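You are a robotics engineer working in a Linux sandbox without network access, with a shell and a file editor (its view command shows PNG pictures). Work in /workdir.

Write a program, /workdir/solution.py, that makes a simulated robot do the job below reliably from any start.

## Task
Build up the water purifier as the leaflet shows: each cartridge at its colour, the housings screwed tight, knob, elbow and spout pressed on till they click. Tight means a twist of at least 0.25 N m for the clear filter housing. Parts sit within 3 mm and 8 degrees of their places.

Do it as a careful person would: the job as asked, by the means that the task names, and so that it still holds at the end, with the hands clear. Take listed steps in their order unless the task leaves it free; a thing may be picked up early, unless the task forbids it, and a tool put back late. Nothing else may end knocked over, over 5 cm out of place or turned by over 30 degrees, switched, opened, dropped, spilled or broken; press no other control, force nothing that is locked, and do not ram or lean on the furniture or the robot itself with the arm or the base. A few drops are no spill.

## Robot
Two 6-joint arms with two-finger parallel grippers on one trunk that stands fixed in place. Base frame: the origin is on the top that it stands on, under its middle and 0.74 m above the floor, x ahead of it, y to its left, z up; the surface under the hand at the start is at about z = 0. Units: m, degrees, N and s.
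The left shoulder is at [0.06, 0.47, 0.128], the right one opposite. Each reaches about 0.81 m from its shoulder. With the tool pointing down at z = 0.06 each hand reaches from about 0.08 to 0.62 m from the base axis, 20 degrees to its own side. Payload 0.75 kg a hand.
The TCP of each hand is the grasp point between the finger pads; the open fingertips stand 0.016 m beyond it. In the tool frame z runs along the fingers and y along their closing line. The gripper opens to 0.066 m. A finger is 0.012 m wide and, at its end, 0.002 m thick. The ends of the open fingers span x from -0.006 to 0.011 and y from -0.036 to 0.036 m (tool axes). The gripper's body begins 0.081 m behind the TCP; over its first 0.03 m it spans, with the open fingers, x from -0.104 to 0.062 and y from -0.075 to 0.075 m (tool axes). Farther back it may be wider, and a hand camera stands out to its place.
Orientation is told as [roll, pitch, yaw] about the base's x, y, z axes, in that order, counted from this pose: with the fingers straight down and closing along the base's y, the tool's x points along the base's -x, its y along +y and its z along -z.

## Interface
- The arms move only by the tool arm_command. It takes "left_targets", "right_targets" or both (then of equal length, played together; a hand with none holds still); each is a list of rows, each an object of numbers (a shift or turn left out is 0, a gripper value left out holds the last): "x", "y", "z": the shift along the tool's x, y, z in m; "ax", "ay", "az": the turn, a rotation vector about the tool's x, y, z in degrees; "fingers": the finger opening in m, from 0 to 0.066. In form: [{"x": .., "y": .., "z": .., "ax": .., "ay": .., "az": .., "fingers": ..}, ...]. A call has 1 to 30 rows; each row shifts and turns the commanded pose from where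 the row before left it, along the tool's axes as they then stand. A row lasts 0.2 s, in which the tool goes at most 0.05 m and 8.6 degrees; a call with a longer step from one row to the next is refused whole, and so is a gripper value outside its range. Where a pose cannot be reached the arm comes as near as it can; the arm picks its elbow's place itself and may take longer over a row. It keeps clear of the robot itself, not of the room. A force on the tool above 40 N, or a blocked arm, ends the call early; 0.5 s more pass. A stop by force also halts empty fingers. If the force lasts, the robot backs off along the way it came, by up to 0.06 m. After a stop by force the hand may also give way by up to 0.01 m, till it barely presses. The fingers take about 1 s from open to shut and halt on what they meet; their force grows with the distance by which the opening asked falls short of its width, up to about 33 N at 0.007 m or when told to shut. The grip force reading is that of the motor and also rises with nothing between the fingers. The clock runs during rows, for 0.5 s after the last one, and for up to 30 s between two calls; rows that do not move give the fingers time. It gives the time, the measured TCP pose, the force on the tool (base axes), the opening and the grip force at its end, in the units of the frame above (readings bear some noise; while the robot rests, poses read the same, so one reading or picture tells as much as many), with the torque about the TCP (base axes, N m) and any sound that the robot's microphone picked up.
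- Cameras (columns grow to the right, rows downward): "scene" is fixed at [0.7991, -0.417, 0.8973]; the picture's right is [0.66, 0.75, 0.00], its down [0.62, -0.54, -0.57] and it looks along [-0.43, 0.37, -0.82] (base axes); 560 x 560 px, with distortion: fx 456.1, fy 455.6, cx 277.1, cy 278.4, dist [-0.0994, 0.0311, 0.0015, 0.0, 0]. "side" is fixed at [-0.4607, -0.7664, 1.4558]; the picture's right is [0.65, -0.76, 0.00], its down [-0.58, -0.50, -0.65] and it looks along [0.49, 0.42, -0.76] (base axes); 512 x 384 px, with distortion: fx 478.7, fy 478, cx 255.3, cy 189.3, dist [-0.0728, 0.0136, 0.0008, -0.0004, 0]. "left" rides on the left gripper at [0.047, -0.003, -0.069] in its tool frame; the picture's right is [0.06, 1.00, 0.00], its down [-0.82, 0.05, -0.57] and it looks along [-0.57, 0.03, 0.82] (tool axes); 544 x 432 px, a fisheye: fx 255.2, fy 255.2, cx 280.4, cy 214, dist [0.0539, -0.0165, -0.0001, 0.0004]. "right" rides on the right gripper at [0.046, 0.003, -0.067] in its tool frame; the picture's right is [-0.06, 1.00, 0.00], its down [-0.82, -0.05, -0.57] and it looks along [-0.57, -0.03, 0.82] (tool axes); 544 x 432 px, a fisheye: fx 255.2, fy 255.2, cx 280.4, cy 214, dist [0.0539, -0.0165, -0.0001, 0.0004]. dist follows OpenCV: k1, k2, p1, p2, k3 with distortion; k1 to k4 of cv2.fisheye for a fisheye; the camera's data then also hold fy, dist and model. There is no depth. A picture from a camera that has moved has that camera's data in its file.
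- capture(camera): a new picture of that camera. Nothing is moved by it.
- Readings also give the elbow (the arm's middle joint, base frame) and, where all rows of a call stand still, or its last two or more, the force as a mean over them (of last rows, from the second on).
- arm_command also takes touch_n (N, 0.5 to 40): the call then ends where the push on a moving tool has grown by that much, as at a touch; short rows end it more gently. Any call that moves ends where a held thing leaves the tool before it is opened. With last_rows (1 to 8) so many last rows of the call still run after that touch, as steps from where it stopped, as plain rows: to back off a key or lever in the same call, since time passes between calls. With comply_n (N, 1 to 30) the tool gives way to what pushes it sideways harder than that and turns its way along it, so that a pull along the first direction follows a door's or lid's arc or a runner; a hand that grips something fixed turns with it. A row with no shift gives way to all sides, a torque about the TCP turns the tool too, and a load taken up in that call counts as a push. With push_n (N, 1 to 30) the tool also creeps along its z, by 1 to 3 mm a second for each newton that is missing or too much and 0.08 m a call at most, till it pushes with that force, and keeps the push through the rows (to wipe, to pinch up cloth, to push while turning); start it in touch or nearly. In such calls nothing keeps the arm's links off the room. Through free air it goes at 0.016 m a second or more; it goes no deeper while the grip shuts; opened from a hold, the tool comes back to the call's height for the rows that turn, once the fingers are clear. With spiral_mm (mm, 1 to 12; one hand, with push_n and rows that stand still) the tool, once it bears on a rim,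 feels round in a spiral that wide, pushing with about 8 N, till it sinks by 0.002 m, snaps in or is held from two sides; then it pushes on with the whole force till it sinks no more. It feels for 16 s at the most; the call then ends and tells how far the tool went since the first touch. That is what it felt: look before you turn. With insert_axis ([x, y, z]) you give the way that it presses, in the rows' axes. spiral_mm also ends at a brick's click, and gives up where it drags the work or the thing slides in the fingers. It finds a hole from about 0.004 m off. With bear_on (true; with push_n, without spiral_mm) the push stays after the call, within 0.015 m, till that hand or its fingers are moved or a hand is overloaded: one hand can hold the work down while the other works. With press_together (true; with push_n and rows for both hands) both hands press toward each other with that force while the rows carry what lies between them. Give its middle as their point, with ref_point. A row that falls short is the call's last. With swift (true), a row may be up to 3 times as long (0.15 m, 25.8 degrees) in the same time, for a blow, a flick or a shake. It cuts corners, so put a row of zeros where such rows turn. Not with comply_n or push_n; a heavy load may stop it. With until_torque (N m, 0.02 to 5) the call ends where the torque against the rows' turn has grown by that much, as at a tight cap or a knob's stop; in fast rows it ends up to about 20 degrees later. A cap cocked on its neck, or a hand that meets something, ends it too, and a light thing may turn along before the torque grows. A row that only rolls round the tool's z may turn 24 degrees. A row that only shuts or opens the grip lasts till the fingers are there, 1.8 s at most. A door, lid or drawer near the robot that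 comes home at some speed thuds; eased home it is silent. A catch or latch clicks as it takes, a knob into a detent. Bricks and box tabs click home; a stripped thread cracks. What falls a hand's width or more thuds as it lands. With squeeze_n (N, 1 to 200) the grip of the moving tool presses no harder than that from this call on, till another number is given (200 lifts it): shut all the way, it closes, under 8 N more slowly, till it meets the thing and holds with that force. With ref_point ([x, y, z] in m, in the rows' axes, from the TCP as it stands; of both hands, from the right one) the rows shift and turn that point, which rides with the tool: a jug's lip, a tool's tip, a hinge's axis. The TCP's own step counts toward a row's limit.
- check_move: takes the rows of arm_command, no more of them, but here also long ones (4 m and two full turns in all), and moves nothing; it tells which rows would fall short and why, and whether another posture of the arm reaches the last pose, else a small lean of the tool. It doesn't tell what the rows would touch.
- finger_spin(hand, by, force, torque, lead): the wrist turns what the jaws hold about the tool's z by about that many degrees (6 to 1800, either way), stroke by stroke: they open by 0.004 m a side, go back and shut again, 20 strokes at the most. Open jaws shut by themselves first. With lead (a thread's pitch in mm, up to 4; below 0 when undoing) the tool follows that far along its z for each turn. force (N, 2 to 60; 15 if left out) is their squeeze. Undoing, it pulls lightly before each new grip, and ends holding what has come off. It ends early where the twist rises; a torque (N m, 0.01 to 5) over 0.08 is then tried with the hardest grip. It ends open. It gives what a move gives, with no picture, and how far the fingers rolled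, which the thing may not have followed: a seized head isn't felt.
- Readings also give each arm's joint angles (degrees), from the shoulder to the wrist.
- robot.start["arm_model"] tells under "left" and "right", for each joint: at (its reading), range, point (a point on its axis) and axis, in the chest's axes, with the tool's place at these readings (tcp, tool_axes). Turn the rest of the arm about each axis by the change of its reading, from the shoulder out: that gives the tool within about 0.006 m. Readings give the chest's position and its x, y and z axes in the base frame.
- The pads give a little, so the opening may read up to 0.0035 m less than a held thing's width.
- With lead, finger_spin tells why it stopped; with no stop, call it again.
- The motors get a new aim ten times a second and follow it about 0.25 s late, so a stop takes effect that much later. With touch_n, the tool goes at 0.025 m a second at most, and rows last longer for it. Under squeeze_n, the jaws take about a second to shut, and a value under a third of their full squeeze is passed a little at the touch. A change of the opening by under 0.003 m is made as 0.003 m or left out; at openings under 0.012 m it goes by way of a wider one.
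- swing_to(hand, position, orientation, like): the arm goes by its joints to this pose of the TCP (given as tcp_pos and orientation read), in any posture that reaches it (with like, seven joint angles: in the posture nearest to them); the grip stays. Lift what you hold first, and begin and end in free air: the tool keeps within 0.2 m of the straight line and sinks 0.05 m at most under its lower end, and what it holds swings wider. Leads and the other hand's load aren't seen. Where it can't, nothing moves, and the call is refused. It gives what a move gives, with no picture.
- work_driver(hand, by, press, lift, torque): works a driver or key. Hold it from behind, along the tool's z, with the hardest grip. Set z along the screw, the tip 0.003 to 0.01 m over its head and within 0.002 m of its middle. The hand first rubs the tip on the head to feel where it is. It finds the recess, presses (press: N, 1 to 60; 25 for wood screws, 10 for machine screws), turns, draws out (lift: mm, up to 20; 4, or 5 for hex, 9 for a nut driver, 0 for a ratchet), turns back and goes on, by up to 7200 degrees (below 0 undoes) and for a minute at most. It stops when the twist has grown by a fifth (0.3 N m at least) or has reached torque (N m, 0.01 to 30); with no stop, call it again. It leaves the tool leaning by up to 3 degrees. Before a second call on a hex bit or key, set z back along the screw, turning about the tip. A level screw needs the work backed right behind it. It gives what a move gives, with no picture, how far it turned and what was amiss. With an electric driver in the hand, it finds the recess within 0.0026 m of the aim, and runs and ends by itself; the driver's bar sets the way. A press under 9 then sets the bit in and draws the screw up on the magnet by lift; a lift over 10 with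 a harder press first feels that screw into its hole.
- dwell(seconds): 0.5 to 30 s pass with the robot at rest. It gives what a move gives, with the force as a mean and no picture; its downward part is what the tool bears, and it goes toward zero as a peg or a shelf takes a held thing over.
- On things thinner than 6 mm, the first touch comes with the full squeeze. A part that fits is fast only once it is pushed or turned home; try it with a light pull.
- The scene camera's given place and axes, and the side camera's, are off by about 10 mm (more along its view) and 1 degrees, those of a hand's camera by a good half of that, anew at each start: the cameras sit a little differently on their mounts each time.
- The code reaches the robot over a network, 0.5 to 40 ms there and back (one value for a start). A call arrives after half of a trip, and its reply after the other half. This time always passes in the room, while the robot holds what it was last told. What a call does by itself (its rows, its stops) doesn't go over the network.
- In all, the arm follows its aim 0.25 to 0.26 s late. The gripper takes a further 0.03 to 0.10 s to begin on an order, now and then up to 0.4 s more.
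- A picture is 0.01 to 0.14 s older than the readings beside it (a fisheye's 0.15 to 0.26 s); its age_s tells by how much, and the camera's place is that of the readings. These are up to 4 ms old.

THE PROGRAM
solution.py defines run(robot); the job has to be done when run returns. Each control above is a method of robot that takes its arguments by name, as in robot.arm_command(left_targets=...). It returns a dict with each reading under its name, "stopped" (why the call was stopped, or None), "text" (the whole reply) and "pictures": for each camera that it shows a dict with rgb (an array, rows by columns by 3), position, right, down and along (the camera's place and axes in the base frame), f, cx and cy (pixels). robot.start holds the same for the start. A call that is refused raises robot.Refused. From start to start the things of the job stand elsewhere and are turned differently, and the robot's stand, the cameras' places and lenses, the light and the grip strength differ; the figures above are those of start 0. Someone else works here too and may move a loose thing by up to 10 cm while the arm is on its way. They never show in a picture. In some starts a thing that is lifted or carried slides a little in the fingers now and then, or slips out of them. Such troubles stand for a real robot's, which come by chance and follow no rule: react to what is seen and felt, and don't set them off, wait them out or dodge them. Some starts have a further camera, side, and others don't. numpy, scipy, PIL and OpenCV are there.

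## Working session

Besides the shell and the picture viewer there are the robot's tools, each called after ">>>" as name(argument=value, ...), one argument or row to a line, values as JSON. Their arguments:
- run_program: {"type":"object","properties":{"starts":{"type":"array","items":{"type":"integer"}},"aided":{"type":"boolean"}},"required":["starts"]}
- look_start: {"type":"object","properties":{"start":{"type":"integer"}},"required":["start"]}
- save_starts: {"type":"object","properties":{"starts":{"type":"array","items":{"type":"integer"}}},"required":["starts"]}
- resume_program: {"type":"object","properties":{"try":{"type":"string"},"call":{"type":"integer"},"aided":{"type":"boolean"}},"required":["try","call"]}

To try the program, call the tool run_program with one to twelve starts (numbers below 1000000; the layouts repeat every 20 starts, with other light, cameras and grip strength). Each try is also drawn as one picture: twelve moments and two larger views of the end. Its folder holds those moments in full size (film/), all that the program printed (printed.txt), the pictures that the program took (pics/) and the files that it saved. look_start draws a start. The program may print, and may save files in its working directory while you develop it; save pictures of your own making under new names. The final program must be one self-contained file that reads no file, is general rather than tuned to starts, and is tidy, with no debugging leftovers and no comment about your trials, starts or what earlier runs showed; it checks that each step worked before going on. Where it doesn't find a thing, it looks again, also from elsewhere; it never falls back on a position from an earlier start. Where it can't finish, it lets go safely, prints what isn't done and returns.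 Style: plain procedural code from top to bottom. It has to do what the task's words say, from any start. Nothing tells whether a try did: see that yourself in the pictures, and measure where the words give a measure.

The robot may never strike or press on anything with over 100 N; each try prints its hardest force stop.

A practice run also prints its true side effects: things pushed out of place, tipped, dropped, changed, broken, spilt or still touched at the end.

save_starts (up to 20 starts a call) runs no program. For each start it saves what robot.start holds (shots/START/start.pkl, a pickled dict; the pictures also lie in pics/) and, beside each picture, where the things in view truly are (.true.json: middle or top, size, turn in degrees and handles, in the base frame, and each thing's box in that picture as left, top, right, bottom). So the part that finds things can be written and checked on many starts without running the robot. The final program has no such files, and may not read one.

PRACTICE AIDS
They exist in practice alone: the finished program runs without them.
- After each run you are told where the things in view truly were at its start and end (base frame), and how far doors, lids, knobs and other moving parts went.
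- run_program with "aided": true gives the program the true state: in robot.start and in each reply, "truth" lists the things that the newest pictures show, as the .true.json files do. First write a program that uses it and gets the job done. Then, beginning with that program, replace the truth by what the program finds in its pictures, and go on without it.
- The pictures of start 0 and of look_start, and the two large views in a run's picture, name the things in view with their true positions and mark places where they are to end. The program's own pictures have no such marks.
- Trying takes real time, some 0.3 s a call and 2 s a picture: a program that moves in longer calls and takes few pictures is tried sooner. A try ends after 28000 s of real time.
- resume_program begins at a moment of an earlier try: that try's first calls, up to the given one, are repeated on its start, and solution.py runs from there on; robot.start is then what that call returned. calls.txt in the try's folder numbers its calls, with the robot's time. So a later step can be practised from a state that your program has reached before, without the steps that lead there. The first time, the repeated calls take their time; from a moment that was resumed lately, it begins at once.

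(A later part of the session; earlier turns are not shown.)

```bash
cd /workdir && cat src/a_arm.py src/f_plan.py
```

```text
"""Builds up the three-stage water purifier in the order of its leaflet."""
import contextlib
import functools
import itertools

import cv2
import numpy as np
from scipy.optimize import least_squares

HANDS = ("left", "right")
UP = np.array([0.0, 0.0, 1.0])
FINGERS_DOWN = np.diag([-1.0, 1.0, -1.0])
WIDE_OPEN, FINGERTIP = 0.066, 0.016

# What the program knows while it runs: the robot, its last reply, the arms' calibration and aims, the things found.
world = {}


class Trouble(Exception):
    """A step did not go as planned."""


# ---------------------------------------------------------------- frames

def spin(vector):
    """Rotation matrix of a rotation vector in degrees."""
    return cv2.Rodrigues(np.radians(np.asarray(vector, float)))[0]


def spin_of(axes):
    """Rotation vector in degrees of a rotation matrix."""
    return np.degrees(cv2.Rodrigues(np.ascontiguousarray(axes))[0].ravel())


def about_y(angle):
    return spin([0, angle, 0])


def about_z(angle):
    return spin([0, 0, angle])


def frame(position=(0, 0, 0), axes=None):
    pose = np.eye(4)
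    pose[:3, 3] = position
    if axes is not None:
        pose[:3, :3] = axes
    return pose


def invert(pose):
    return frame(-pose[:3, :3].T @ pose[:3, 3], pose[:3, :3].T)


def carry(pose, points):
    return np.asarray(points, float) @ pose[:3, :3].T + pose[:3, 3]


def shifted(pose, shift):
    return frame(pose[:3, 3] + shift, pose[:3, :3])


def flat_pose(x, y, yaw, z=0.0):
    return frame([x, y, z], about_z(yaw))


def tipped(angle):
    """Leaning toward its own front."""
    return frame(axes=spin([angle, 0, 0]))


def blend(start, end, share):
    turn = spin_of(start[:3, :3].T @ end[:3, :3])
    return frame(start[:3, 3] + share * (end[:3, 3] - start[:3, 3]), start[:3, :3] @ spin(share * turn))


def length(vectors):
    return np.linalg.norm(vectors, axis=-1)


def unit(vectors):
    return vectors / (length(vectors)[..., None] + 1e-12)


def bearing(vector):
    return np.degrees(np.arctan2(vector[1], vector[0]))


def angle_between(a, b):
    return np.degrees(np.arctan2(length(np.cross(a, b)), np.dot(a, b)))


def wrap(angle):
    return (angle + 180) % 360 - 180


# ---------------------------------------------------------------- the arms

SHOULDER = {"left": np.array([0.06, 0.47, 0.128]), "right": np.array([0.06, -0.47, 0.128])}
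UPPER_ARM, FOREARM, HAND = np.array([0.0596, 0.0, 0.3]), 0.3, 0.2
JOINT_LOW, JOINT_HIGH = np.array([-130, -95, 14, -150, 14, -168]), np.array([130, 66, 154.3, 150, 122, 168])
STIFFNESS = np.array([43, 265, 227, 10.4, 37, 10.4])       # N m per radian
FRICTION = np.array([0.15, 0.5, 0.42, 0.15, 0.22, 0.18])   # degrees by which a moving joint trails its aim

# An arm's calibration: joint offsets, shift and lean of its foot, shift and turn of its camera (degrees and m).
OFFSETS, FOOT_SHIFT, FOOT_LEAN, EYE_SHIFT, EYE_TURN = slice(0, 6), slice(6, 9), slice(9, 11), slice(11, 14), slice(14, 17)
CALIBRATION_SPREAD = np.array([2, .3, .3, 4, 2, 1.5, .004, .004, .002, .25, .25, .004, .004, .004, .5, .5, .5])


def nominal_pose(hand, q):
    upper = about_z(q[0]) @ about_y(q[1])
    fore = upper @ about_y(q[2])
    axes = fore @ about_z(q[3]) @ about_y(q[4]) @ about_z(q[5])
    return frame(SHOULDER[hand] + upper @ UPPER_ARM + FOREARM * fore[:, 2] + HAND * axes[:, 2], axes)


def nominal_joints(hand, pose):
    wrist = pose[:3, 3] - HAND * pose[:3, 2] - SHOULDER[hand]
    upper = length(UPPER_ARM)
    span = min(length(wrist), upper + FOREARM - 1e-6)
    if not 0.05 < length(wrist) < span + 0.002:
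        return None
    crook = np.degrees(np.arctan2(UPPER_ARM[0], UPPER_ARM[2]))
    lean = np.degrees(np.arctan2(length(wrist[:2]), wrist[2])
                      - np.arccos((upper ** 2 + span ** 2 - FOREARM ** 2) / (2 * upper * span)))
    bend = np.degrees(np.arccos((span ** 2 - upper ** 2 - FOREARM ** 2) / (2 * upper * FOREARM)))
    m = (about_z(bearing(wrist)) @ about_y(lean + bend)).T @ pose[:3, :3]
    hand_angles = np.arctan2([m[1, 2], np.hypot(m[0, 2], m[1, 2]), m[2, 1]], [m[0, 2], m[2, 2], -m[2, 0]])
    return np.array([bearing(wrist), lean - crook, bend + crook, *np.degrees(hand_angles)])


def foot_pose(hand, calibration):
    lean = spin([*calibration[FOOT_LEAN], 0])
    return frame(SHOULDER[hand] + calibration[FOOT_SHIFT] - lean @ SHOULDER[hand], lean)


def pose_at(hand, q):
    """The true pose of the tool at true joint angles."""
    return foot_pose(hand, world["calibration"][hand]) @ nominal_pose(hand, q)


def joints_for(hand, pose):
    """True joint angles for a true pose of the tool, or None."""
    return nominal_joints(hand, invert(foot_pose(hand, world["calibration"][hand])) @ pose)


def easy_joints(hand, pose):
    """As joints_for, but only well inside the joints' ranges."""
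    q = joints_for(hand, pose)
    return q if q is not None and np.all(q > JOINT_LOW) and np.all(q < JOINT_HIGH) and q[2] > 27 else None


def read_pose(hand):
    roll, pitch, yaw = world["reply"][hand + "_orientation"]
    return frame(world["reply"][hand + "_tcp_pos"], about_z(yaw) @ about_y(pitch) @ spin([roll, 0, 0]) @ FINGERS_DOWN)


def read_joints(hand):
    return nominal_joints(hand, read_pose(hand))


def joints(hand):
    return read_joints(hand) + world["calibration"][hand][OFFSETS]


def tool(hand):
    return pose_at(hand, joints(hand))


def finger_gap(hand):
    return world["reply"][hand + "_finger_gap"]


def sag(q):
    """By how much the joints' aims must be raised against the arm's weight."""
    upper, fore, hand = np.sin(np.radians([q[1] + 11.3, q[1] + q[2], q[1] + q[2] + q[4] * np.cos(np.radians(q[3]))]))
    return np.array([0, -0.8 * upper - 0.6 * fore - 0.15 * hand, -0.45 * fore - 0.15 * hand, 0, -0.15 * hand, 0])


def motor_angles(hand, q):
    return q - world["calibration"][hand][OFFSETS] + sag(q)


def leaning(hand, point, tilt=0.0, roll=0.0, swerve=0.0):
    """Tool axes that point down and by tilt away from the shoulder."""
    return about_z(bearing(point - SHOULDER[hand]) + swerve) @ about_y(-tilt) @ about_z(roll) @ FINGERS_DOWN


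# ---------------------------------------------------------------- moving

def call(name, **arguments):
    """One call of the robot. It keeps the reply and what was heard."""
    reply = getattr(world["robot"], name)(**arguments)
    world["reply"] = reply
    if reply.get("heard"):
        world["heard"].append(str(reply["heard"]))
    return reply


def aim_where_it_is(hand):
    world["aim"][hand] = joints(hand) - sag(joints(hand))


def swing(hand, q):
    """Goes by the joints to these angles."""
    motors = motor_angles(hand, q)
    pose = nominal_pose(hand, motors)
    m = pose[:3, :3] @ FINGERS_DOWN
    angles = np.degrees([np.arctan2(m[2, 1], m[2, 2]), -np.arcsin(np.clip(m[2, 0], -1, 1)), np.arctan2(m[1, 0], m[0, 0])])
    like = np.insert(motors * ([-1, 1, 1, -1, 1, -1] if hand == "left" else 1), 2, 0)
    try:
        reply = call("swing_to", hand=hand, position=pose[:3, 3].tolist(), orientation=angles.tolist(), like=like.tolist())
    except world["robot"].Refused:
        return play({hand: [q]})
    world["aim"][hand] = q
    if reply["stopped"]:
        aim_where_it_is(hand)
        raise Trouble(reply["stopped"])


def command(rows, **options):
    """Plays rows for one or both hands. A stop that was not asked for is a trouble, and so is a row that falls short."""
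    try:
        reply = call("arm_command", **{hand + "_targets": own for hand, own in rows.items()}, **options)
    except world["robot"].Refused as refusal:
        raise Trouble(refusal)
    if reply["stopped"] or "out of reach" in reply["text"]:
        for hand in rows:
            aim_where_it_is(hand)
        if not options:
            raise Trouble(reply["stopped"] or "the robot is in its own way")
    return reply


def rows_through(hand, aims):
    poses = [nominal_pose(hand, motor_angles(hand, q)) for q in aims]
    steps = [invert(before) @ after for before, after in zip(poses, poses[1:])]
    return np.array([[*step[:3, 3], *spin_of(step[:3, :3])] for step in steps])


def play(paths, pace=0.03):
    """Leads the aims of one or both arms through lists of joint angles, in rows no longer than the pace."""
    aims, total = {hand: [world["aim"][hand]] for hand in paths}, 0
    for goals in zip(*paths.values()):
        eighths = np.vstack([rows_through(hand, np.linspace(aims[hand][-1], goal, 9)) for hand, goal in zip(paths, goals)])
        count = 1 + int(8 * max(length(eighths[:, :3]).max() / pace, length(eighths[:, 3:]).max() / 6.5))
        total += count
        for hand, goal in zip(paths, goals):
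            aims[hand] += list(np.linspace(aims[hand][-1], goal, count + 1)[1:])
    for first in range(0, total, 30):
        command({hand: [dict(zip(("x", "y", "z", "ax", "ay", "az"), row)) for row in rows_through(hand, own[first:first + 31]).tolist()]
                 for hand, own in aims.items()})
        world["aim"].update({hand: own[min(first + 30, total)] for hand, own in aims.items()})


def joints_near(hand, pose, near):
    """Joint angles for a pose, without a full turn of a joint from the near ones."""
    q = joints_for(hand, pose)
    if q is None:
        raise Trouble(f"the {hand} hand does not reach there")
    return near + wrap(q - near)


def glide(goals, pace=0.02):
    """Takes one or both hands along straight lines. The aims run ahead by the joints' friction."""
    starts = {hand: tool(hand) for hand in goals}
    steps = [invert(starts[hand]) @ goal for hand, goal in goals.items()]
    count = 1 + int(max(max(length(step[:3, 3]) / pace, length(spin_of(step[:3, :3])) / 5) for step in steps))
    paths = {hand: [] for hand in goals}
    for hand, goal in goals.items():
        q = joints(hand)
        lead = np.clip(world["aim"][hand] - q, -FRICTION, FRICTION)
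        for share in np.arange(1, count + 1) / count:
            before, q = q, joints_near(hand, blend(starts[hand], goal, share), q)
            lead = np.where(np.abs(q - before) > 0.03, np.sign(q - before) * FRICTION, lead / 2)
            paths[hand].append(q + lead)
    play(paths)


def settle(hand, goal, point=(0, 0, 0), tolerance=0.0007, tries=4):
    """Nudges the joints till this point of the tool is where the goal has it."""
    wanted = joints_near(hand, goal, joints(hand))
    for _ in range(tries):
        if length((carry(tool(hand), point) - carry(goal, point)) * [1, 1, 0.5]) < tolerance:
            return
        q = joints(hand)
        way, missing = np.sign(wanted - q), np.abs(wanted - q)
        lead = np.clip(world["aim"][hand] - q, -2 * FRICTION - 0.3, 2 * FRICTION + 0.3)
        push = np.maximum(FRICTION + missing, way * lead + np.maximum(0.7 * missing, 0.04))
        rest = np.clip(lead, -0.6 * FRICTION, 0.6 * FRICTION)
        play({hand: [q + np.where(missing > [0.04, 0.04, 0.04, 0.12, 0.12, 0.3], way * push, rest)]})


def relax(*hands):
    """Takes the strain out of arms that press on something or hold something fixed. A stop does so too."""
    with contextlib.suppress(Trouble):
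        play({hand: [joints(hand)] for hand in hands})


def grip(opening, *hands):
    for _ in range(3):
        with contextlib.suppress(Trouble):
            return command({hand: [{"fingers": float(np.clip(opening, 0, WIDE_OPEN))}] for hand in hands})
    raise Trouble("the fingers are blocked")


def bear_down(hand, goal, point, force):
    """Strains the joints so that this point of the tool pushes straight down, on the plumb line that the goal gives it.

    The allowance for friction fades toward the force limit; a stop at that limit merely ends the push."""
    level = carry(tool(hand), point)[2] - carry(goal, point)[2]
    q = joints_near(hand, shifted(goal, level * UP), joints(hand))
    arms = np.array([carry(pose_at(hand, q + turn) - pose_at(hand, q), point)[2] for turn in np.degrees(1e-4) * np.eye(6)]) / 1e-4
    friction = FRICTION * np.tanh(force * arms / 0.2) * np.clip((34 - force) / 18, 0, 1)
    with contextlib.suppress(Trouble):
        play({hand: [q - np.degrees(force * arms / STIFFNESS) - friction]}, 0.004)


# ---------------------------------------------------------------- planning grasps

def fan(point, width, angles, closing=(0, 0, 0), depth=0.006, cost=0.0, rolls=(0, 180)):
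    """Grasps of a point with the fingers slanted by these angles about their closing line; a low camera is preferred."""
    slants = [spin(closing) @ about_y(-angle) @ about_z(roll) @ FINGERS_DOWN for angle in angles for roll in rolls]
    return [{"pose": frame(point - axes @ (0.003, 0, depth), axes), "point": np.array(point, float), "width": width,
             "cost": cost + 0.5 * max(0, axes[2, 0])} for axes in slants]


ALONG_X, ALONG_Z = (0, 0, 90), (90, 0, 0)    # turns that bring the closing line from a thing's y to its other axes
SIDEWAYS = (-135, -120, -105, -90, -75, -60, -45, 45, 60, 75, 90, 105, 120, 135)
GRASPS = {
    "ring": fan((0, -RING_RADIUS, 0), 0.0044, (-20, 0, 20), depth=0.012) + fan((0, -RING_RADIUS, 0), 0.0044, (0,), depth=0.0145, cost=1),
    "stopper": fan((0, 0, 0.0135), 0.032, range(0, 181, 15), depth=0.008)
    + fan((0, 0, 0.012), 0.032, range(30, 151, 15), depth=0.0135, cost=1.5),
    "housing": fan((0, 0, 0.082), 0.056, range(0, 76, 15)) + fan((0, 0, 0.06), 0.056, range(45, 151, 15), cost=0.2),
    "knob": fan((0, 0, 0.015), 0.028, range(0, 136, 15)) + fan((0, 0, 0.015), 0.028, (0, 15), depth=0.012, cost=1),
    "elbow": fan((0, 0, 0.027), 0.018, range(-120, 121, 15), ALONG_X)
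    + fan((0, -0.021, 0.027), 0.0126, SIDEWAYS, ALONG_Z, depth=0.011, cost=1)
    + fan((0, 0, 0.018), 0.036, SIDEWAYS, ALONG_Z, depth=0.011, cost=0.8)
    + fan((0, 0, 0.006), 0.0096, SIDEWAYS, depth=0.011, cost=1.5)
    + fan((0, -0.012, 0.027), 0.0415, range(-120, 121, 15), depth=0.01, cost=0.3)
    + fan((0, -0.012, 0.027), 0.0415, range(-75, 76, 15), depth=0.0135, cost=0.8),
    "spout": fan((0, 0, 0.06), 0.009, range(-60, 61, 15), ALONG_X, rolls=[180])
    + fan((0, 0, 0.06), 0.009, range(-60, 61, 15), ALONG_X, cost=1.5, rolls=[0])
    + fan((0, 0, 0.09), 0.009, range(-45, 46, 15), ALONG_X, cost=2)
    + fan((0, 0, 0.055), 0.009, range(-105, 106, 15), depth=0.012, cost=0.8)
    + fan((0, -0.0241, 0.104), 0.0576, SIDEWAYS[2:-2], depth=0.012, cost=1),
    **{colour: fan((0, 0, 0.062), 0.038, range(0, 76, 15)) + fan((0, 0, 0.048), 0.038, range(45, 106, 15), cost=0.2)
       for colour in CARTRIDGES},
}
STOP_COST = 3.0


def turns_of(pose, step=15):
    return [pose @ flat_pose(0, 0, angle) for angle in range(0, 360, step)]


def equal_poses(kind, pose):
    """A round thing is the same however it is turned about its axis."""
    if kind not in ROUND:
        return [pose]
    across = np.cross(UP, pose[:3, 2])
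    level = bearing(across @ pose[:3, :3]) - 90 if length(across) > 0.15 else 0
    return turns_of(pose @ flat_pose(0, 0, level))


def posture_cost(hand, pose, lift):
    """How awkward a pose of the tool is for the arm, which must also reach above it."""
    tilt = np.degrees(np.arccos(np.clip(-pose[2, 2], -1, 1)))
    q = easy_joints(hand, pose) if tilt < 72 and abs(pose[2, 1]) < 0.45 else None
    if q is None or easy_joints(hand, shifted(pose, lift * UP)) is None:
        return np.inf
    return (tilt / 60) ** 2 + (q[3] / 110) ** 2 + (q[5] / 260) ** 2 + ramp(q[4], 30, 14) + 0.5 * ramp(q[2], 45, 27)


def crowding_cost(pose, gap, lift, group, floor=TRAY_TOP, own=None):
    """How near the hand comes to anything on its way straight down to a pose, and what its fingers may catch on there."""
    fingers = carry(pose, finger_points(round(gap, 3)))
    points = np.concatenate([carry(pose, HAND_BODY), fingers])
    if points[:len(HAND_BODY), 2].min() < floor + 0.012 or fingers[:, 2].min() < floor - 0.002:
        return np.inf
    points = np.concatenate([points, fingers + 0.012 * UP, points + lift / 2 * UP, points + lift * UP])
    free = clearance(points, group)
    if free < 0.0005 or (own is not None and distances(points, own).min() < 0.002):
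        return np.inf
    x, y, z = carry(invert(pose), np.vstack([world["clutter"], *world["bumps"]])).T
    snags = np.sum((np.abs(x - 0.004) < 0.009) & (np.abs(y) < gap / 2 + 0.006) & (z < FINGERTIP + 0.003))
    return 0.005 / (free + 0.001) + max(0, floor + 0.003 - fingers[:, 2].min()) / 0.002 + 0.07 * snags


def easiest(hand, poses, gap, lift, group, floor=TRAY_TOP, owns=None):
    """The cost and the number of the best among poses of the tool."""
    best = np.inf, 0
    for cost, number in sorted((posture_cost(hand, pose, lift), number) for number, pose in enumerate(poses)):
        if cost + 0.2 >= best[0]:
            break
        best = min(best, (cost + crowding_cost(poses[number], gap, lift, group, floor, owns and owns[number]), number))
    return best


def opening_for(grasp):
    return min(WIDE_OPEN, grasp["width"] + (0.016 if grasp["width"] > 0.006 else 0.01))


def holds(kind, place, group):
    """Adds to a place what each grasp of each hand costs there, and the thing's pose for it."""
    table = np.full((len(HANDS), len(GRASPS[kind]), 2), np.inf)
    owns, first = [solids(SHAPES[kind], pose) for pose in place["poses"]], place["poses"][0]
    top = extent({"kind": kind, "pose": first})[1]
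    for (side, hand), (number, grasp) in itertools.product(enumerate(HANDS), enumerate(GRASPS[kind])):
        if length(first[:2, 3] - SHOULDER[hand][:2]) < 0.76:
            lift = max(place["entry"], top - carry(first, grasp["point"])[2]) + 0.025
            table[side, number] = easiest(hand, [pose @ grasp["pose"] for pose in place["poses"]], opening_for(grasp),
                                          lift, group, place.get("floor", TRAY_TOP), owns)
    return {**place, "costs": table[..., 0] + [grasp["cost"] / 2 for grasp in GRASPS[kind]], "choices": table[..., 1]}


def free_spots(group):
    """For each hand, and for both, a place on the table that is bare and far from other things."""
    sheet, spots = world["sheet"], []
    bare = cv2.erode(layer(sheet, "plain", 0.002)[0], cv2.getStructuringElement(cv2.MORPH_ELLIPSE, (37, 37)))[::5, ::5].ravel()
    floors = TRAY_TOP * (layer(sheet, "wood", 0)[0][::5, ::5].ravel() < 0.5)
    cells = np.column_stack([sheet["cells"][::5, ::5].reshape(-1, 2), np.full(len(bare), 0.02)])
    over_slab = length(np.maximum(np.abs(carry(invert(world["base"]), cells)) - SLAB, 0))
    space = np.minimum.reduce([distances(cells, group).min(1), over_slab, leaflet_distance(cells)])
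    for wish in (0.36, 0.34), (0.36, -0.34), (0.4, 0):
        score = np.minimum(space, 0.1) + 0.1 * np.minimum(bare, 0.7) - 0.35 * length(cells[:, :2] - wish) - (space < 0.04)
        spots.append(np.append(cells[np.argmax(score), :2], floors[np.argmax(score)]))
    return spots


def stopping_places(kind, group):
    """Where a thing can be put down between two grasps."""
    places = []
    for spot, (axes, height, _, _) in itertools.product(free_spots(group), RESTING[kind]):
        for yaw in range(0, 360, 30 if axes[2, 2] < 0.5 else 360):
            pose = frame(spot + height * UP, about_z(yaw) @ axes)
            pose = shifted(pose, -(pose[:3, :3] @ middle_of(kind)) * [1, 1, 0])
            places.append({"poses": equal_poses(kind, pose), "entry": 0.01, "floor": spot[2]})
    return places + [{"poses": [world["base"] @ flat_pose(*port, yaw, PLUG_SEAT + 0.003)], "entry": 0.013, "on_base": True}
                     for port in PORTS.get(kind, ()) for yaw in range(0, 360, 30)]


def floor_of(thing):
    return float(np.clip(extent(thing)[0] + 0.001, 0, TRAY_TOP))


def rough_hold(thing):
    """Any way to get the fingers around a thing's middle, however it may then sit between them."""
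    group, own, centre, options = obstacles(thing), solids_of([thing]), centre_of(thing), []
    tips, lift = np.array([0.004, 0, FINGERTIP - 0.004]), extent(thing)[1] - centre[2] + 0.025
    for hand, tilt, closing, roll in itertools.product(HANDS, range(0, 61, 15), range(0, 360, 15), (0, 180)):
        axes = about_z(closing) @ about_y(-tilt) @ about_z(roll) @ FINGERS_DOWN
        middles, bulge = own["start"] + own["axis"] * own["length"][:, None] / 2, own["axis"] @ axes[:, 1]
        reach = np.abs(bulge) * own["length"] / 2 + np.sqrt(np.maximum(1 - bulge ** 2, 0)) * own["radius"]
        low, high = np.min((middles - centre) @ axes[:, 1] - reach), np.max((middles - centre) @ axes[:, 1] + reach)
        point = centre + (low + high) / 2 * axes[:, 1]
        pose = frame(point - axes @ tips, axes)
        grasp = {"pose": invert(thing["pose"]) @ pose, "point": carry(invert(thing["pose"]), point), "width": high - low, "rough": True}
        cost = easiest(hand, [pose], opening_for(grasp), lift, group, floor_of(thing), [own])[0] + ramp(high - low, 0.04, 0.06)
        options.append({"hand": hand, "grasp": grasp, "before": thing["pose"], "after": None, "final": False, "cost": cost})
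    best = min(options, key=lambda option: option["cost"])
    if not np.isfinite(best["cost"]):
        raise Trouble("no hand can take it as it lies")
    return best


def plan(thing, goal):
    """The first leg of the cheapest way to bring a thing to its goal: hand, grasp, the thing's pose before and after.

    Where there is no such way, the leg only gets the thing out of where it lies."""
    kind, group = thing["kind"], obstacles(thing)
    start = holds(kind, {"poses": equal_poses(kind, thing["pose"]), "entry": 0.015, "floor": floor_of(thing)}, group)
    places = [holds(kind, goal, group)]
    if np.min(start["costs"] + places[0]["costs"]) > STOP_COST + 1:
        places += [holds(kind, place, group) for place in stopping_places(kind, group)]
    costs = np.array([place["costs"] for place in places])
    legs, to_go = np.min(costs[:, None] + costs, axis=(2, 3)), np.array([0] + [np.inf] * (len(places) - 1))
    for _ in range(2):
        to_go[1:] = STOP_COST + np.min(legs + to_go, 1)[1:]
    totals = start["costs"] + costs + to_go[:, None, None]
    if not np.isfinite(totals.min()):
        return rough_hold(thing)
    where, side, number = np.unravel_index(np.argmin(totals), totals.shape)
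    before, after = (place["poses"][int(place["choices"][side, number])] for place in (start, places[where]))
    leg = {"hand": HANDS[side], "grasp": GRASPS[kind][number], "before": before, "after": after, "final": where == 0,
           "entry": places[where]["entry"], "cost": totals.min()}
    return {**leg, "seat": invert(world["base"]) @ after} if "on_base" in places[where] else leg
```

```bash
cd /workdir && cat src/e_room.py; cat build.py
```

```text
# ---------------------------------------------------------------- keeping clear

def box_points(*ranges):
    grid = np.stack(np.meshgrid(*(np.linspace(low, high, int((high - low) / 0.014) + 2) for low, high in ranges)), -1).reshape(-1, 3)
    return grid[np.any((grid == grid.min(0)) | (grid == grid.max(0)), 1)]


# Points on the gripper's rail, its camera, the block opposite and the wrist.
HAND_BODY = np.concatenate([box_points((-0.035, 0.028), (-0.075, 0.075), (-0.105, -0.081)),
                            box_points((0.035, 0.062), (-0.01, 0.01), (-0.095, -0.072)),
                            box_points((-0.104, -0.06), (-0.025, 0.025), (-0.135, -0.081)),
                            *(circle(0.042, 13) + depth * UP for depth in np.arange(-0.12, -0.25, -0.02))])
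FIXTURES = [upright(0, 0.8, 0.045, None)] + [upright(0, top, radius, None, *SHOULDER[hand][:2])
                                             for hand in HANDS for top, radius in ((0.025, FOOT_RADIUS), (0.15, 0.075))]
FLAT_RING = [upright(-RING_WALL, RING_WALL, RING_RADIUS + RING_WALL, None)]
RACK = [((-0.032, y, -0.005), (0.032, y, -0.005), 0.003, None) for y in (-0.009, 0.009)]
CRUISE = 0.17    # nothing on the table but the leaflet is as high


@functools.lru_cache(None)
def finger_points(gap):
    return np.array([(x, side * y, z) for z in (FINGERTIP, 0.011, 0.004, -0.006, -0.02, -0.035, -0.05, -0.065)
                     for xs, ys in [finger_section(z, gap)] for x in np.linspace(*xs, 3) for y in ys for side in (-1, 1)])


def hand_points(hand):
    """Points on the hand and on what it holds, in the tool's frame."""
    points = [HAND_BODY, finger_points(round(finger_gap(hand), 3))]
    if hand in world["held"]:
        load = world["held"][hand]
        points += [carry(load["in_hand"], end + circle(radius, 9)) for *ends, radius, _ in SHAPES[load["kind"]] for end in ends]
    return np.concatenate(points)


def obstacles(without=None):
    groups = [solids(FIXTURES, np.eye(4)), solids(shape_of("base"), world["base"])]
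    for thing in world["things"]:
        if thing is not without:
            groups.append(solids(FLAT_RING if thing["kind"] == "ring" else SHAPES[thing["kind"]], thing["pose"]))
        if thing.get("racked"):
            groups.append(solids(RACK, thing["pose"]))
    return joined(groups)


def clearance(points, group):
    """How far the points keep from the solids, the base's slab and the leaflet, up to 0.04 m."""
    near = distances(points[::11], group).min(0) < 0.06
    apart = distances(points, {key: values[near] for key, values in group.items()}).min(initial=0.04)
    over_slab = length(np.maximum(np.abs(carry(invert(world["base"]), points)) - SLAB, 0)).min()
    return min(apart, over_slab, leaflet_distance(points).min() - 0.004)


# ---------------------------------------------------------------- travelling

def nearest_hand(point):
    return min(HANDS, key=lambda hand: length(point - SHOULDER[hand]))


def aloft(hand, q, level):
    """The joint angles after the hand has risen above the level: straight up while it can, then from the shoulder."""
    points = hand_points(hand)
    for _ in range(60):
        pose = pose_at(hand, q)
        if carry(pose, points)[:, 2].min() >= level:
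            break
        higher = easy_joints(hand, shifted(pose, 0.005 * UP))
        q = higher if higher is not None and np.abs(higher - q).max() < 10 else q - [0, 1, 0, 0, 0, 0]
    return q


def way_is_free(hand, start, end, level, group):
    clouds = [carry(pose_at(hand, q), hand_points(hand)) for q in np.linspace(start, end, int(np.abs(end - start).max() / 5) + 2)]
    gaps = [clearance(cloud, group) for cloud in clouds]
    least = min(0.025, gaps[0] - 0.2 * abs(gaps[0]), 0.8 * gaps[-1])
    return min(cloud[:, 2].min() for cloud in clouds) > level and min(gaps) >= least


def travel(hand, goal):
    """Goes to a pose in free air, if it is far then over everything on the table."""
    start, end, group = joints(hand), joints_for(hand, goal), obstacles()
    if end is None:
        raise Trouble(f"the {hand} hand does not reach there")
    low = min(carry(pose, hand_points(hand))[:, 2].min() for pose in (tool(hand), goal))
    if length(tool(hand)[:3, 3] - goal[:3, 3]) < 0.15 and way_is_free(hand, start, end, low - 0.012, group):
        return swing(hand, end)
    for level, detour in itertools.product(CRUISE + np.array([0.005, 0.04, 0.08]), ([], [parking(hand)])):
        stops = [aloft(hand, start, level), *detour, aloft(hand, end, level)]
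        if all(way_is_free(hand, a, b, CRUISE - 0.01, group) for a, b in zip(stops, stops[1:])):
            break
    else:
        raise Trouble(f"there is no free way for the {hand} hand")
    for before, q in zip([start, *stops], [*stops, end]):
        if np.abs(q - before).max() > 0.5:
            swing(hand, q)


def overhead(hand, turn, reach, height, tilt=0):
    """A pose over the table, so far from the shoulder and turned so far toward the other arm."""
    point = SHOULDER[hand] * [1, 1, 0] + about_z(turn if hand == "right" else -turn) @ [reach, 0, height]
    return frame(point, leaning(hand, point, tilt))


def parking(hand):
    return joints_for(hand, overhead(hand, 15, 0.25, 0.28))


def park(hand):
    if np.abs(joints(hand) - parking(hand)).max() > 3:
        travel(hand, pose_at(hand, parking(hand)))


def give_way_to(hand):
    """Parks the other hand."""
    park(HANDS[1 - HANDS.index(hand)])


def rise(hand, height):
    start = joints(hand)
    lowest = carry(tool(hand), hand_points(hand))[:, 2].min()
    glide({hand: pose_at(hand, aloft(hand, start, lowest + height))}, 0.012)


def duck_out(hand):
    """Steps aside from under anything that overhangs the hand or its load."""
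    def room(step):
        return min(0.006, clearance(points + step / 2, group), clearance(column + step, group)) - 0.03 * length(step)

    group, points = obstacles(), carry(tool(hand), hand_points(hand))
    column = np.concatenate([points + height * UP for height in np.arange(0, CRUISE, 0.008)])
    column = column[column[:, 2] < CRUISE]
    if len(column) and room(np.zeros(3)) < 0.001:
        steps = [step for size in (0.015, 0.03, 0.045) for step in circle(size, 9)]
        steps = [np.zeros(3)] + [step for step in steps if easy_joints(hand, shifted(tool(hand), step)) is not None]
        glide({hand: shifted(tool(hand), max(steps, key=room))}, 0.008)


# ---------------------------------------------------------------- looking around

# Poses for a look over the whole table, and other ones for a second look.
ROUNDS = [[(-5, 0.24, 0.28, 0), (-3, 0.38, 0.28, -5), (20, 0.41, 0.28, -5), (20, 0.30, 0.28, 0), (22, 0.23, 0.26, -22),
           (45, 0.26, 0.28, -8), (42, 0.42, 0.28, -3), (62, 0.43, 0.28, 0), (78, 0.32, 0.28, 0)],
          [(-25, 0.3, 0.25, -8), (-10, 0.45, 0.23, -12), (5, 0.22, 0.24, -22), (10, 0.34, 0.21, -8), (30, 0.44, 0.22, -10),
           (35, 0.33, 0.21, -8), (50, 0.22, 0.24, -22), (52, 0.48, 0.21, -3), (72, 0.42, 0.22, -10)]]
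SEARCHES, DOUBTFUL = 3, 3    # the searches for each part, and after how many failures a thing may be something else


def survey(number):
    views = []
    for hand in HANDS:
        give_way_to(hand)
        grip(WIDE_OPEN, hand)
        for place in ROUNDS[number % len(ROUNDS)]:
            travel(hand, overhead(hand, *place))
            views.append(look(hand))
    return views


def viewpoints(hand, point, near, far, lowest):
    """Joint angles at which the camera has a free look at the point from such a distance."""
    chance, group, found = np.random.default_rng(len(world["decoys"])), obstacles(), []
    for _ in range(700):
        axes = leaning(hand, point, *chance.uniform([-35, -180, -70], [45, 180, 70]))
        sight = unit(np.array([-0.15, chance.uniform(-0.3, 0.3), 1])) * chance.uniform(near, far)
        pose = frame(point - axes @ (sight + world["mount"][hand][:3, 3]), axes)
        q = easy_joints(hand, pose)
        if q is not None and q[4] > 25 and abs(q[3]) < 70:
            points = carry(pose, hand_points(hand))
            if points[:, 2].min() > lowest and clearance(points, group) > 0.025:
                found.append(q)
    if not found:
        raise Trouble(f"the {hand} hand has no way to look there")
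    return np.array(found)


def calibrate_on_base(count):
    """Each hand looks at the base from postures that differ as much as may be."""
    world["stands"].append(world["base"])
    views = []
    for hand in HANDS:
        give_way_to(hand)
        postures = viewpoints(hand, carry(world["base"], [0, 0, 0.04]), 0.2, 0.33, CRUISE + 0.01)
        weighed, chosen = postures * [3, 2, 2, 1.5, 1.5, 0.35], [int(np.argmax(postures[:, 5]))]
        while len(chosen) < count:
            chosen.append(int(np.argmax(np.min(length(weighed[:, None] - weighed[chosen]), 1))))
        for q in sorted(postures[chosen], key=lambda q: q[5]):
            travel(hand, pose_at(hand, q))
            views.append(look(hand))
            sight_base(views[-1])
    calibrate(count / 2)
    return views


def close_views(point, top, others):
    """Two close looks at a point from different sides."""
    hand = nearest_hand(point)
    give_way_to(hand)
    postures, views = viewpoints(hand, point, 0.16, 0.25, max(0.1, top + 0.03)), []
    eyes = np.array([(pose_at(hand, q) @ world["mount"][hand])[:3, 3] for q in postures])
    sights = unit(eyes - point)
    costs = 12 * length(eyes - point) + 3 * (1 - sights[:, 2]) + 3 * np.isfinite(ray_hits(point + 0.005 * UP, sights, others).min(1))
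    for _ in range(2):
        best = np.argmin(costs + length((postures - joints(hand)) * [1, 1, 1, 1, 1, 0.5]) / 120)
        travel(hand, pose_at(hand, postures[best]))
        views.append(look(hand))
        costs += 4 * ramp(sights @ sights[best], 0.8, 0.95)
    return views


def label_colours(views, x):
    """The mean colour of the label so far along the base's front, as a share of the bare front's, from each view that shows it."""
    label = np.mgrid[-0.031:0.0311:0.001, 0:1, -0.006:0.0061:0.001].reshape(3, -1).T + [x, -SLAB[1], 0.017]
    bare = np.column_stack([np.clip(x + np.copysign(0.044, label[:, 0] - x), -0.044, 0.044), label[:, 1:]])
    points, colours = carry(world["base"], [label, bare]), []
    for view in views:
        pixels, middle = project(view["lens"], eye_pose(view), points), points[0].mean(0)
        facing = angle_between(eye_pose(view)[:3, 3] - middle, -world["base"][:3, 1]) < 66
        if facing and in_sight(view, middle) and sample(view["field"], pixels).min() > 0.99:
            colours.append(np.divide(*sample(balanced(view), pixels).mean(1)))
    return colours


def read_labels(views):
    """The cartridges' colours in the order of the bosses, or None. A label that the views do not show is looked at."""
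    colours = []
    for x, _ in BOSSES:
        if len(label_colours(views, x)) < 2:
            middle = carry(world["base"], [x, -SLAB[1], 0.017])
            hand = nearest_hand(middle - 0.2 * world["base"][:3, 1])
            give_way_to(hand)
            poses = [pose_at(hand, q) for q in viewpoints(hand, middle, 0.18, 0.3, 0.1)]
            travel(hand, max(poses, key=lambda pose: unit(middle - (pose @ world["mount"][hand])[:3, 3]) @ world["base"][:3, 1]))
            views = views + [look(hand)]
        if not label_colours(views, x):
            return None
        colours.append(np.median(label_colours(views, x), 0))
    red, _, blue = np.transpose(colours)
    orange = np.argmax(red / blue)
    black, white = sorted({0, 1, 2} - {orange}, key=lambda number: red[number])
    names = {orange: "orange", black: "black", white: "white"}
    return [names[number] for number in range(3)] if red[white] > 1.15 * red[black] else None


def extent(thing):
    """The heights of a thing's lowest and highest points."""
    own = solids(SHAPES[thing["kind"]], thing["pose"])
    ends = np.stack([own["start"][:, 2], own["start"][:, 2] + own["axis"][:, 2] * own["length"]])
    bulge = own["radius"] * length(own["axis"][:, :2])
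    return (ends - bulge).min(), (ends + bulge).max()


def rack_bearing(views, pose):
    """The direction of the bars under a ring, or None if there are none."""
    cells = np.dstack([*np.mgrid[-0.015:0.0151:0.001, -0.015:0.0151:0.001], np.full((31, 31), -0.003)]) + pose[:3, 3]
    along_x, along_y = np.gradient(np.mean([sample(contrast_map(view, "green"), project(view["lens"], eye_pose(view), cells))
                                            for view in views], 0))
    stripes = np.mean((along_x + 1j * along_y) ** 2)
    return np.degrees(np.angle(stripes)) / 2 + 90 if abs(stripes) > 15 else None


def note_clutter(sheet, thing):
    """Notes what else is near a thing: empty holders, spots on the trays that are not bare and, above all, their rims."""
    cells, wood = np.dstack([sheet["cells"], np.full(sheet["cells"].shape[:2], RIM_TOP)]), layer(sheet, "wood", RIM_TOP)[1]
    weights = (wood < 0.5) * ((layer(sheet, "plain", RIM_TOP)[1] < 0.3) + 2 * (cv2.dilate(wood, np.ones((5, 5))) > 0.5))
    cells = np.repeat(cells.reshape(-1, 3), weights.ravel(), 0)
    outside = np.min([distances(cells + height * UP, solids_of([thing])).min(1) for height in (0, 0.008)], 0) > 0.004
    world["clutter"] = cells[outside & (length(cells - centre_of(thing)) < 0.08)]
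    for holder in candidates(sheet, "holder", 1, all_but(None)):
        if holder["share"] > 0.75 and holder["merit"] > 0.35 and not overlaps("holder", holder["pose"], all_but(None)):
            world["things"].append(holder)


def likeliest(thing, sheet, others):
    """The best fit of a thing like this in the charted area."""
    def worth(option):
        return (option["share"] ** 3 * (option["merit"] * option["odds"]) ** 0.3 * min(1, option["support"] / 40)
                / (1 + length(option["pivot"] - centre) / 0.3))

    kind, centre, views = thing["kind"], centre_of(thing), sheet["views"]
    found = [{"pose": thing["pose"], "merit": 0.6, "odds": 1}]
    found += in_ports(views, kind, others) if length(centre - world["base"][:3, 3]) < 0.2 else []
    for floor in {TRAY_TOP, *floors_under(centre)}:
        found += sorted(candidates(sheet, kind, 1, others, floor), key=lambda option: -option["merit"])[:4]
    spread = [0.004, 0.004, 0.004, wobble(kind), wobble(kind), 8]
    found = sorted(({**option, **fit(kind, option["pose"], views, spread, reaches, others)}
                    for option in found for reaches in ((5, 3, 2, 2), (10, 7, 5, 3, 2, 2))), key=worth)
    return max(({**option, **fit_turned(kind, option["pose"], views, spread, (4, 3, 2, 2), others)} for option in found[-4:]), key=worth)


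def examine(thing):
    """Finds out from near by how a thing lies. It may have been moved since it was seen."""
    kind, others = thing["kind"], all_but(thing)
    for _ in range(3):
        centre = centre_of(thing)
        views = close_views(centre, extent(thing)[1], others)
        sheet = chart(views, area_around(centre, 0.14))
        best = likeliest(thing, sheet, others)
        if best["share"] < LEAST_SHARE.get(kind, 0.6):
            break
        thing.update(pose=best["pose"], share=best["share"])
        if length(best["pivot"] - centre) < 0.04:
            note_clutter(sheet, thing)
            bars = rack_bearing(views, thing["pose"]) if kind == "ring" else None
            thing["racked"] = bars is not None
            if thing["racked"]:
                thing["pose"] = thing["pose"] @ flat_pose(0, 0, bars - bearing(thing["pose"][:, 0]))
            return True
    return False


def locate(kind):
    """A loose thing of this kind, examined; one on the base comes first. Where it is not as expected, the table is searched again.

    A doubtful thing must be found anew."""
    while True:
        known = [thing for thing in world["things"] if thing["kind"] == kind]
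        if known:
            thing = max(known, key=lambda thing: (floors_under(centre_of(thing))[0], -thing.get("failures", 0), thing["merit"]))
            if (thing.get("failures", 0) < DOUBTFUL or world["searches"] == SEARCHES) and examine(thing):
                return thing
            forget(thing)
            world["decoys"].append((kind, centre_of(thing)))
        if world["searches"] < SEARCHES:
            world["searches"] += 1
            search(survey(world["searches"]))
        elif not known:
            raise Trouble("it is not to be found")


def forget(thing):
    world["things"] = [other for other in world["things"] if other is not thing]
import sys,glob,base64,re
src=''.join(open(f).read() for f in sorted(glob.glob('/workdir/src/[a-z]_*.py')))
if sys.argv[1]!='final':
    saved={re.search(r'w_([\d.]+)\.pkz',f)[1]:base64.b85encode(open(f,'rb').read()).decode() for f in sys.argv[2:]}
    src+=open('/workdir/src/dev1.py').read()+f'LAST_STEP={int(sys.argv[1])}\nSAVED={saved!r}\n'
import os
if os.environ.get('EXP'): src+=open('/workdir/src/exp_head.py').read()+open(os.environ['EXP']).read()
compile(src,'s','exec'); open('/workdir/solution.py','w').write(src); print(len(src),src.count('\n'))
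```

```bash
cd /workdir && grep -n "def ramp" -A3 src/*.py; cat t110.py; grep -n "own way" -B14 runs/055_start126/out.txt | cut -c1-230 | head -70
```

```text
src/c_eye.py:118:def ramp(values, low, high):
src/c_eye.py-119-    return np.clip((values - low) / (high - low), 0, 1)
src/c_eye.py-120-
src/c_eye.py-121-
exec(open('dev.py').read())
import re
np.set_printoptions(precision=1)
out=[]
for R in sorted(glob.glob('runs/04[18]_*')+glob.glob('runs/05[0234]_*')):
    S,_=shots(R)
    for i,kind in re.findall(r"picked #(\d+) \('(\w+)'",open(R+'/out.txt').read()):
        i=int(i)
        if i+1>=len(S): continue
        w=pickle.loads(S[i+1]['state']); H=S[i+1]['hand']
        if H not in w['held']: continue
        L=w['held'][H]; world.update(pickle.loads(S[i]['state'])); P=pose_at(H,S[i]['joints']+world['calibration'][H][OFFSETS])
        t=min([t for t in world['things'] if t['kind']==L['kind']],key=lambda t:length(centre_of(t)-P[:3,3]))
        P=shifted(P,(centre_of(t)[2]-carry(P@L['in_hand'],middle_of(L['kind']))[2])*UP); q=joints_for(H,P)
        if q is None: continue
        pts=carry(P,HAND_BODY); r=length(pts[:,:2]-SHOULDER[H][:2]); k=np.argmin(r+(pts[:,2]>0.15))
        out.append((q[2],R[5:],i,kind,q,round(r[k]*1e3),round(pts[k,2]*1e3),(P[:3,3]-0.2*P[:3,2]-SHOULDER[H])*1e3))
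for o in sorted(out,key=lambda o:-o[0])[:14]: print(*o[1:])
print()
for o in sorted(out,key=lambda o:o[5])[:6]: print(*o[1:])
204- 961.9   twist 38.1 z131.1 F[3.7, -8.1, 6.0] T[0.46, 0.32, -0.05] g0.0552 [0.034, 0.148]
205- 962.6   twist 38.1 z131.1 F[2.1, -7.7, 3.6] T[0.47, 0.33, 0.07] g0.0552 [0.034, 0.148]
206- 963.4   twist 38.1 z131.1 F[2.9, -6.0, 3.6] T[0.45, 0.21, 0.22] g0.0552 [0.034, 0.148]
207- 964.1   twist 38.1 z131.1 F[1.7, -5.1, 3.1] T[0.32, -0.09, 0.41] g0.0552 [0.034, 0.148]
208- 964.8   twist 38.2 z131.1 F[0.7, -4.3, 2.8] T[0.31, -0.12, 0.54] g0.0552 [0.034, 0.148]
209- 964.8   stroke True 2 38.2 z131.1 F[0.7, -4.3, 2.8] T[0.31, -0.12, 0.54] g0.0552 [0.034, 0.148]
210- 969.2  screwed onbase [-0. 28. 91.] t0.0 | true [ 0.6 28.3 91. ] y-65 t0 z[0.034, 0.148] base [249.9   4.1] -6.8 | true [249.   5.] -7
211- 970.2   base #134 (0.94, 49) 52 d [ 1.   0.7 -0.9] 0.2
212- 970.2   sits True [ 0.5 -0.9  0.3] 1
213- 970.2  CONFIRMED True ('housing', 0.62, 69) onbase [-0. 28. 91.] t0.0 | true [ 0.6 28.3 91. ] y-65 t0 z[0.034, 0.148]
214- 970.2 ===== housing 3 cpu 66 calls 693 pics 135
215- 979.6  examine #135 True housing [ 336.7 -481.6   27.5] y-42 t90 | err [ 1.8  1.3 -0.5] y-8.0 t90 share 0.81  
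216- 979.6  plan right cost 3.1 final True tilts 33 60 point [ 0.  0. 60.]
217- 988.4   text right hand out of reach, approached as far as the arm can: row 6 (row 6: the arm would meet the robot's body; short by 0.007 m and 0.0 degrees)
218: 988.4 PRINT housing 3: the robot is in its own way
219- 997.3   base #138 (0.84, 85) 101 d [ 0.6  0.6 -0.6] 0.1
220- 997.3 seek base [250.5   4.7] -6.7 | true [249.   5.] -7
221-1005.8  examine #139 True housing [ 336.9 -481.7   27.8] y-13 t90 | err [ 1.4  0.7 -0.2] y-8.0 t90 share 0.81  
222-1005.8  plan right cost 4.9 final True tilts 33 60 point [ 0.  0. 60.]
223-1016.2   text right hand out of reach, approached as far as the arm can: row 6 (row 6: the arm would meet the robot's body; short by 0.007 m and 0.0 degrees)
224:1016.2 PRINT housing 3: the robot is in its own way
```

```bash
cd /workdir && grep -n "===== housing 1" -A70 runs/055_start119/out.txt | cut -c1-220 | head -100
```

```text
163: 706.9 ===== housing 1 cpu 65 calls 558 pics 126
164- 716.3  examine #126 True housing [ 425.6 -375.3   59.7] y0 t0 | err [-0.1  0.1 -1.3] y-90.0 t0 share 0.65  
165- 716.3  plan right cost 0.7 final True tilts 15 15 point [ 0.  0. 82.]
166- 728.2  picked #128 ('housing', 0.7, 73) housing [ 425.7 -375.7   94.9] y45 t1 | err [ 1.   0.8 33.9] y-90.0 t0 g 0.0547
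167- 733.4   load #129 [(0.23, 20), (0.3, 27), (0.34, 31)] d [0. 0. 0.] [0. 0. 0.]
168- 733.4   base #129 (0.94, 73) 78 d [-0.4 -0.1 -0.2] 0.0
169- 738.4   load #130 [(0.23, 21), (0.25, 23), (0.36, 33)] d [0. 0. 0.] [0. 0. 0.]
170- 738.4   base #130 (0.88, 69) 78 d [ 0.  -0.1 -0.3] -0.0
171- 738.4  lined up onbase [-88.1  27.7 203.3] t0.2 | true [-88.6  27.4 169. ] y-60 t0 z[0.112, 0.226]
172- 748.8   load #131 [(0.3, 28), (0.4, 36), (0.46, 41), (0.28, 23), (0.26, 22), (0.44, 39), (0.48, 43)] d [0. 0. 0.] [0. 0. 0.]
173- 748.8   base #131 (0.89, 70) 79 d [ 0.  -0.2 -0.1] -0.3
174- 754.0   load #132 [(0.28, 24), (0.36, 33), (0.44, 40)] d [0. 0. 0.] [0. 0. 0.]
175- 754.0   base #132 (0.88, 69) 78 d [ 0.1 -0.2 -0.3] -0.1
176- 754.8  lined up onbase [-88.   28.1 203. ] t0.1 | true [-88.4  24.4 170. ] y-61 t4 z[0.11, 0.229]
177- 763.6   load #133 [(0.26, 24), (0.31, 28), (0.34, 31), (0.28, 23), (0.24, 20), (0.39, 35), (0.43, 39)] d [0. 0. 0.] [0. 0. 0.]
178- 763.6   base #133 (0.89, 70) 79 d [-0.   0.2 -0.5] -0.2
179- 768.8   load #134 [(0.25, 21), (0.42, 37), (0.42, 38)] d [0. 0. 0.] [0. 0. 0.]
180- 768.8   base #134 (0.88, 68) 77 d [-0.  -0.  -0.4] -0.1
181- 771.2  lined up onbase [-88.   28.1 202.3] t0.1 | true [-89.2  21.4 170. ] y-61 t6 z[0.109, 0.231]
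182- 778.3 PRINT housing 1: it does not go into its place
183- 787.3  released onbase [201.3 -40.1  91.1] t4.5 | true [188.2 -56.2  57. ] y-90 t0 z[0.0, 0.114]
184- 790.3   base #135 (0.96, 97) 101 d [-0.1  0.2  0. ] -0.2
185- 790.3 seek base [249.6  -2.2] -3.7 | true [254.  -2.] -3
186- 797.9  examine #136 True housing [ 409.8 -450.6   32.1] y14 t89 | err [ 0.2 -0.4  0.1] y-160.0 t90 share 0.78  
187- 797.9  plan right cost 1.8 final True tilts 44 45 point [ 0.  0. 82.]
188- 809.0  picked #138 ('housing', 0.87, 94) housing [ 408.3 -450.6   58.4] y19 t88 | err [-0.3 -0.3 -0.6] y-136.0 t90 g 0.0554
189- 815.2   load #139 [(0.91, 68), (0.63, 47), (0.46, 32)] d [ 1.1  0.1 -1.1] [-0.1  0.1  0.1]
190- 815.2   base #139 (0.0, 0) 0.0 d [0. 0. 0.] 0.0
191- 818.3   load #140 [(0.86, 64), (0.69, 52), (0.45, 30)] d [ 0.1  0.1 -0.1] [ 0.1 -0.2 -0.1]
192- 818.3   base #140 (0.0, 0) 0.0 d [0. 0. 0.] 0.0
193- 818.3  lined up onbase [-88.2  27.3 202.4] t0.4 | true [-87.7  29.5 202. ] y-75 t2 z[0.145, 0.26]
194- 830.1  lowered onbase [-86.9  27.3 101.3] t0.6 | true [-88.7  29.4 101. ] y-75 t1 z[0.043, 0.158] F[1.9, -2.5, 9.2] T[-0.34, -0.05, 0.27] g0.0554
195- 831.7   bear 7 [ 1.7 -2.9  0. ] F[-1.0, 2.5, 7.7] T[0.39, 0.29, -0.31] g0.0554 [0.043, 0.158]
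196- 835.3  released onbase [-87.   25.7 101. ] t1.0 | true [-87.6  28.5 101. ] y-75 t0 z[0.044, 0.158]
197- 843.6   base #141 (0.94, 83) 88 d [ 0.8  0.3 -0.3] 0.2
198- 858.8   stroke False 6 149.5 z136.8 F[-0.2, -2.2, 7.1] T[0.46, -0.16, 0.09] g0.0554 [0.041, 0.155]
199- 861.0   bear -9 [ 0.  -0.1  0.1] F[1.4, -1.8, -14.9] T[0.17, -0.03, -0.03] g0.0554 [0.041, 0.155]
200- 861.0   thread True z136.9 F[1.4, -1.8, -14.9] T[0.17, -0.03, -0.03] g0.0554 [0.041, 0.155]
201- 879.7   stroke False 6 149.8 z135.0 F[1.8, -8.4, 5.6] T[0.57, -0.36, 0.04] g0.0554 [0.039, 0.153]
202- 899.1   stroke False 6 149.3 z133.1 F[0.1, -5.0, 3.5] T[0.74, -0.47, 0.06] g0.0554 [0.036, 0.15]
203- 928.7   ! arm_command stopped in row 20 (left hand): the torque grew by the amount asked; the commanded pose is now the measured one 
204- 928.7   twist 35.3 z131.9 F[-1.3, 3.1, 1.0] T[-0.35, 0.02, -0.04] g0.0554 [0.034, 0.148]
205- 929.5   twist 35.3 z131.9 F[0.5, -2.1, 1.0] T[0.01, 0.15, 0.14] g0.0554 [0.034, 0.148]
206- 930.2   twist 35.2 z131.9 F[0.6, -3.5, 1.9] T[0.21, 0.24, 0.19] g0.0554 [0.034, 0.148]
207- 930.9   twist 35.2 z131.9 F[0.0, -2.7, 2.0] T[0.27, 0.21, 0.38] g0.0554 [0.034, 0.148]
208- 931.6   twist 35.4 z131.9 F[-1.7, 4.9, 0.0] T[-0.31, -0.18, 0.54] g0.0554 [0.034, 0.148]
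209- 931.6   stroke True 2 35.4 z131.9 F[-1.7, 4.9, 0.0] T[-0.31, -0.18, 0.54] g0.0554 [0.034, 0.148]
210- 935.6  screwed onbase [-88.  28.  91.] t0.0 | true [-88.6  28.4  91. ] y-80 t0 z[0.034, 0.148] base [250.4  -1.9] -3.5 | true [255.  -2.] -3
211- 936.6   base #142 (0.93, 54) 58 d [ 0.2 -0.2  0.1] -0.2
212- 936.6   sits True [-0.2 -0.   1.8] 0
213- 936.6  CONFIRMED True ('housing', 0.81, 88) onbase [-88.  28.  91.] t0.0 | true [-88.6  28.4  91. ] y-80 t0 z[0.034, 0.148]
214- 936.6 ===== housing 2 cpu 69 calls 712 pics 143
215- 946.2  examine #143 True housing [ 382.  -293.7   31.4] y120 t90 | err [ 0.6 -0.8 -0.6] y-124.0 t89 share 0.79  
216- 946.2  plan right cost 6.7 final False tilts 21 15 point [ 0.  0. 60.]
217- 963.3  picked #145 ('housing', 0.64, 61) housing [ 381.6 -294.4   64.1] y-128 t90 | err [ 0.2 -0.5 -0.9] y-125.0 t89 g 0.0537
218- 965.4   load #146 [(0.86, 68), (0.55, 46), (0.37, 33)] d [-0.4 -0.  -1.4] [ 0.1 -0.4  0.6]
219- 969.4  lined up onbase [ 110.8 -171.9   42.8] t90.1 | true [ 109.2 -172.5   42. ] y-87 t90 z[0.003, 0.082]
220- 970.8  lowered onbase [ 110.5 -172.1   28.4] t90.1 | true [ 109.2 -172.5   28. ] y-87 t90 z[-0.012, 0.067] F[2.2, 1.1, 7.0] T[-0.33, 0.28, 0.14] g0.0537
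221- 974.1  released onbase [ 110.5 -172.1   28.4] t90.1 | true [ 109.2 -172.5   28. ] y-87 t90 z[-0.012, 0.068]
222- 979.7  examine #147 True housing [ 350.6 -180.2   28.5] y-151 t90 | err [ 0.2 -0.3  0.5] y-90.0 t90 share 0.80  
223- 979.7  plan right cost 2.3 final True tilts 45 45 point [ 0.  0. 82.]
224- 989.2  picked #149 ('housing', 0.85, 92) housing [ 350.4 -181.5   60.3] y-171 t88 | err [ 1.  -0.6  2.3] y-87.0 t86 g 0.0544
225- 996.1   load #150 [(0.74, 57), (0.67, 52), (0.41, 30)] d [-1.1 -0.2 -0.4] [ 0.  -2.4 -0. ]
226- 996.1   base #150 (0.0, 0) 0.0 d [0. 0. 0.] 0.0
227-1001.4   load #151 [(0.79, 62), (0.58, 45), (0.36, 30)] d [ 0.1  0.1 -0.1] [-0.  -0.4  0. ]
228-1001.4   base #151 (1.0, 3) 3 d [ 0.2 -1.2 -0.2] 0.3
229-1004.3  lined up onbase [  0.2  26.4 203.3] t0.4 | true [ -0.5  28.  203. ] y-122 t1 z[0.145, 0.26]
230-1014.5  lowered onbase [  0.7  26.7 101.8] t0.1 | true [ -0.5  28.  101. ] y-122 t0 z[0.044, 0.158] F[-0.4, -3.0, 8.0] T[-0.56, 0.11, 0.21] g0.0544
231-1016.0   bear 7 [ 1.1 -1.1  0.8] F[2.5, 6.1, 12.4] T[0.08, 1.04, 0.12] g0.0544 [0.043, 0.158]
232-1019.8  released onbase [  0.8  26.4 101.6] t0.7 | true [ -0.5  28.  101. ] y-123 t0 z[0.044, 0.158]
233-1026.6   base #152 (0.87, 93) 107 d [ 0.2 -0.  -0.5] 0.1
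```

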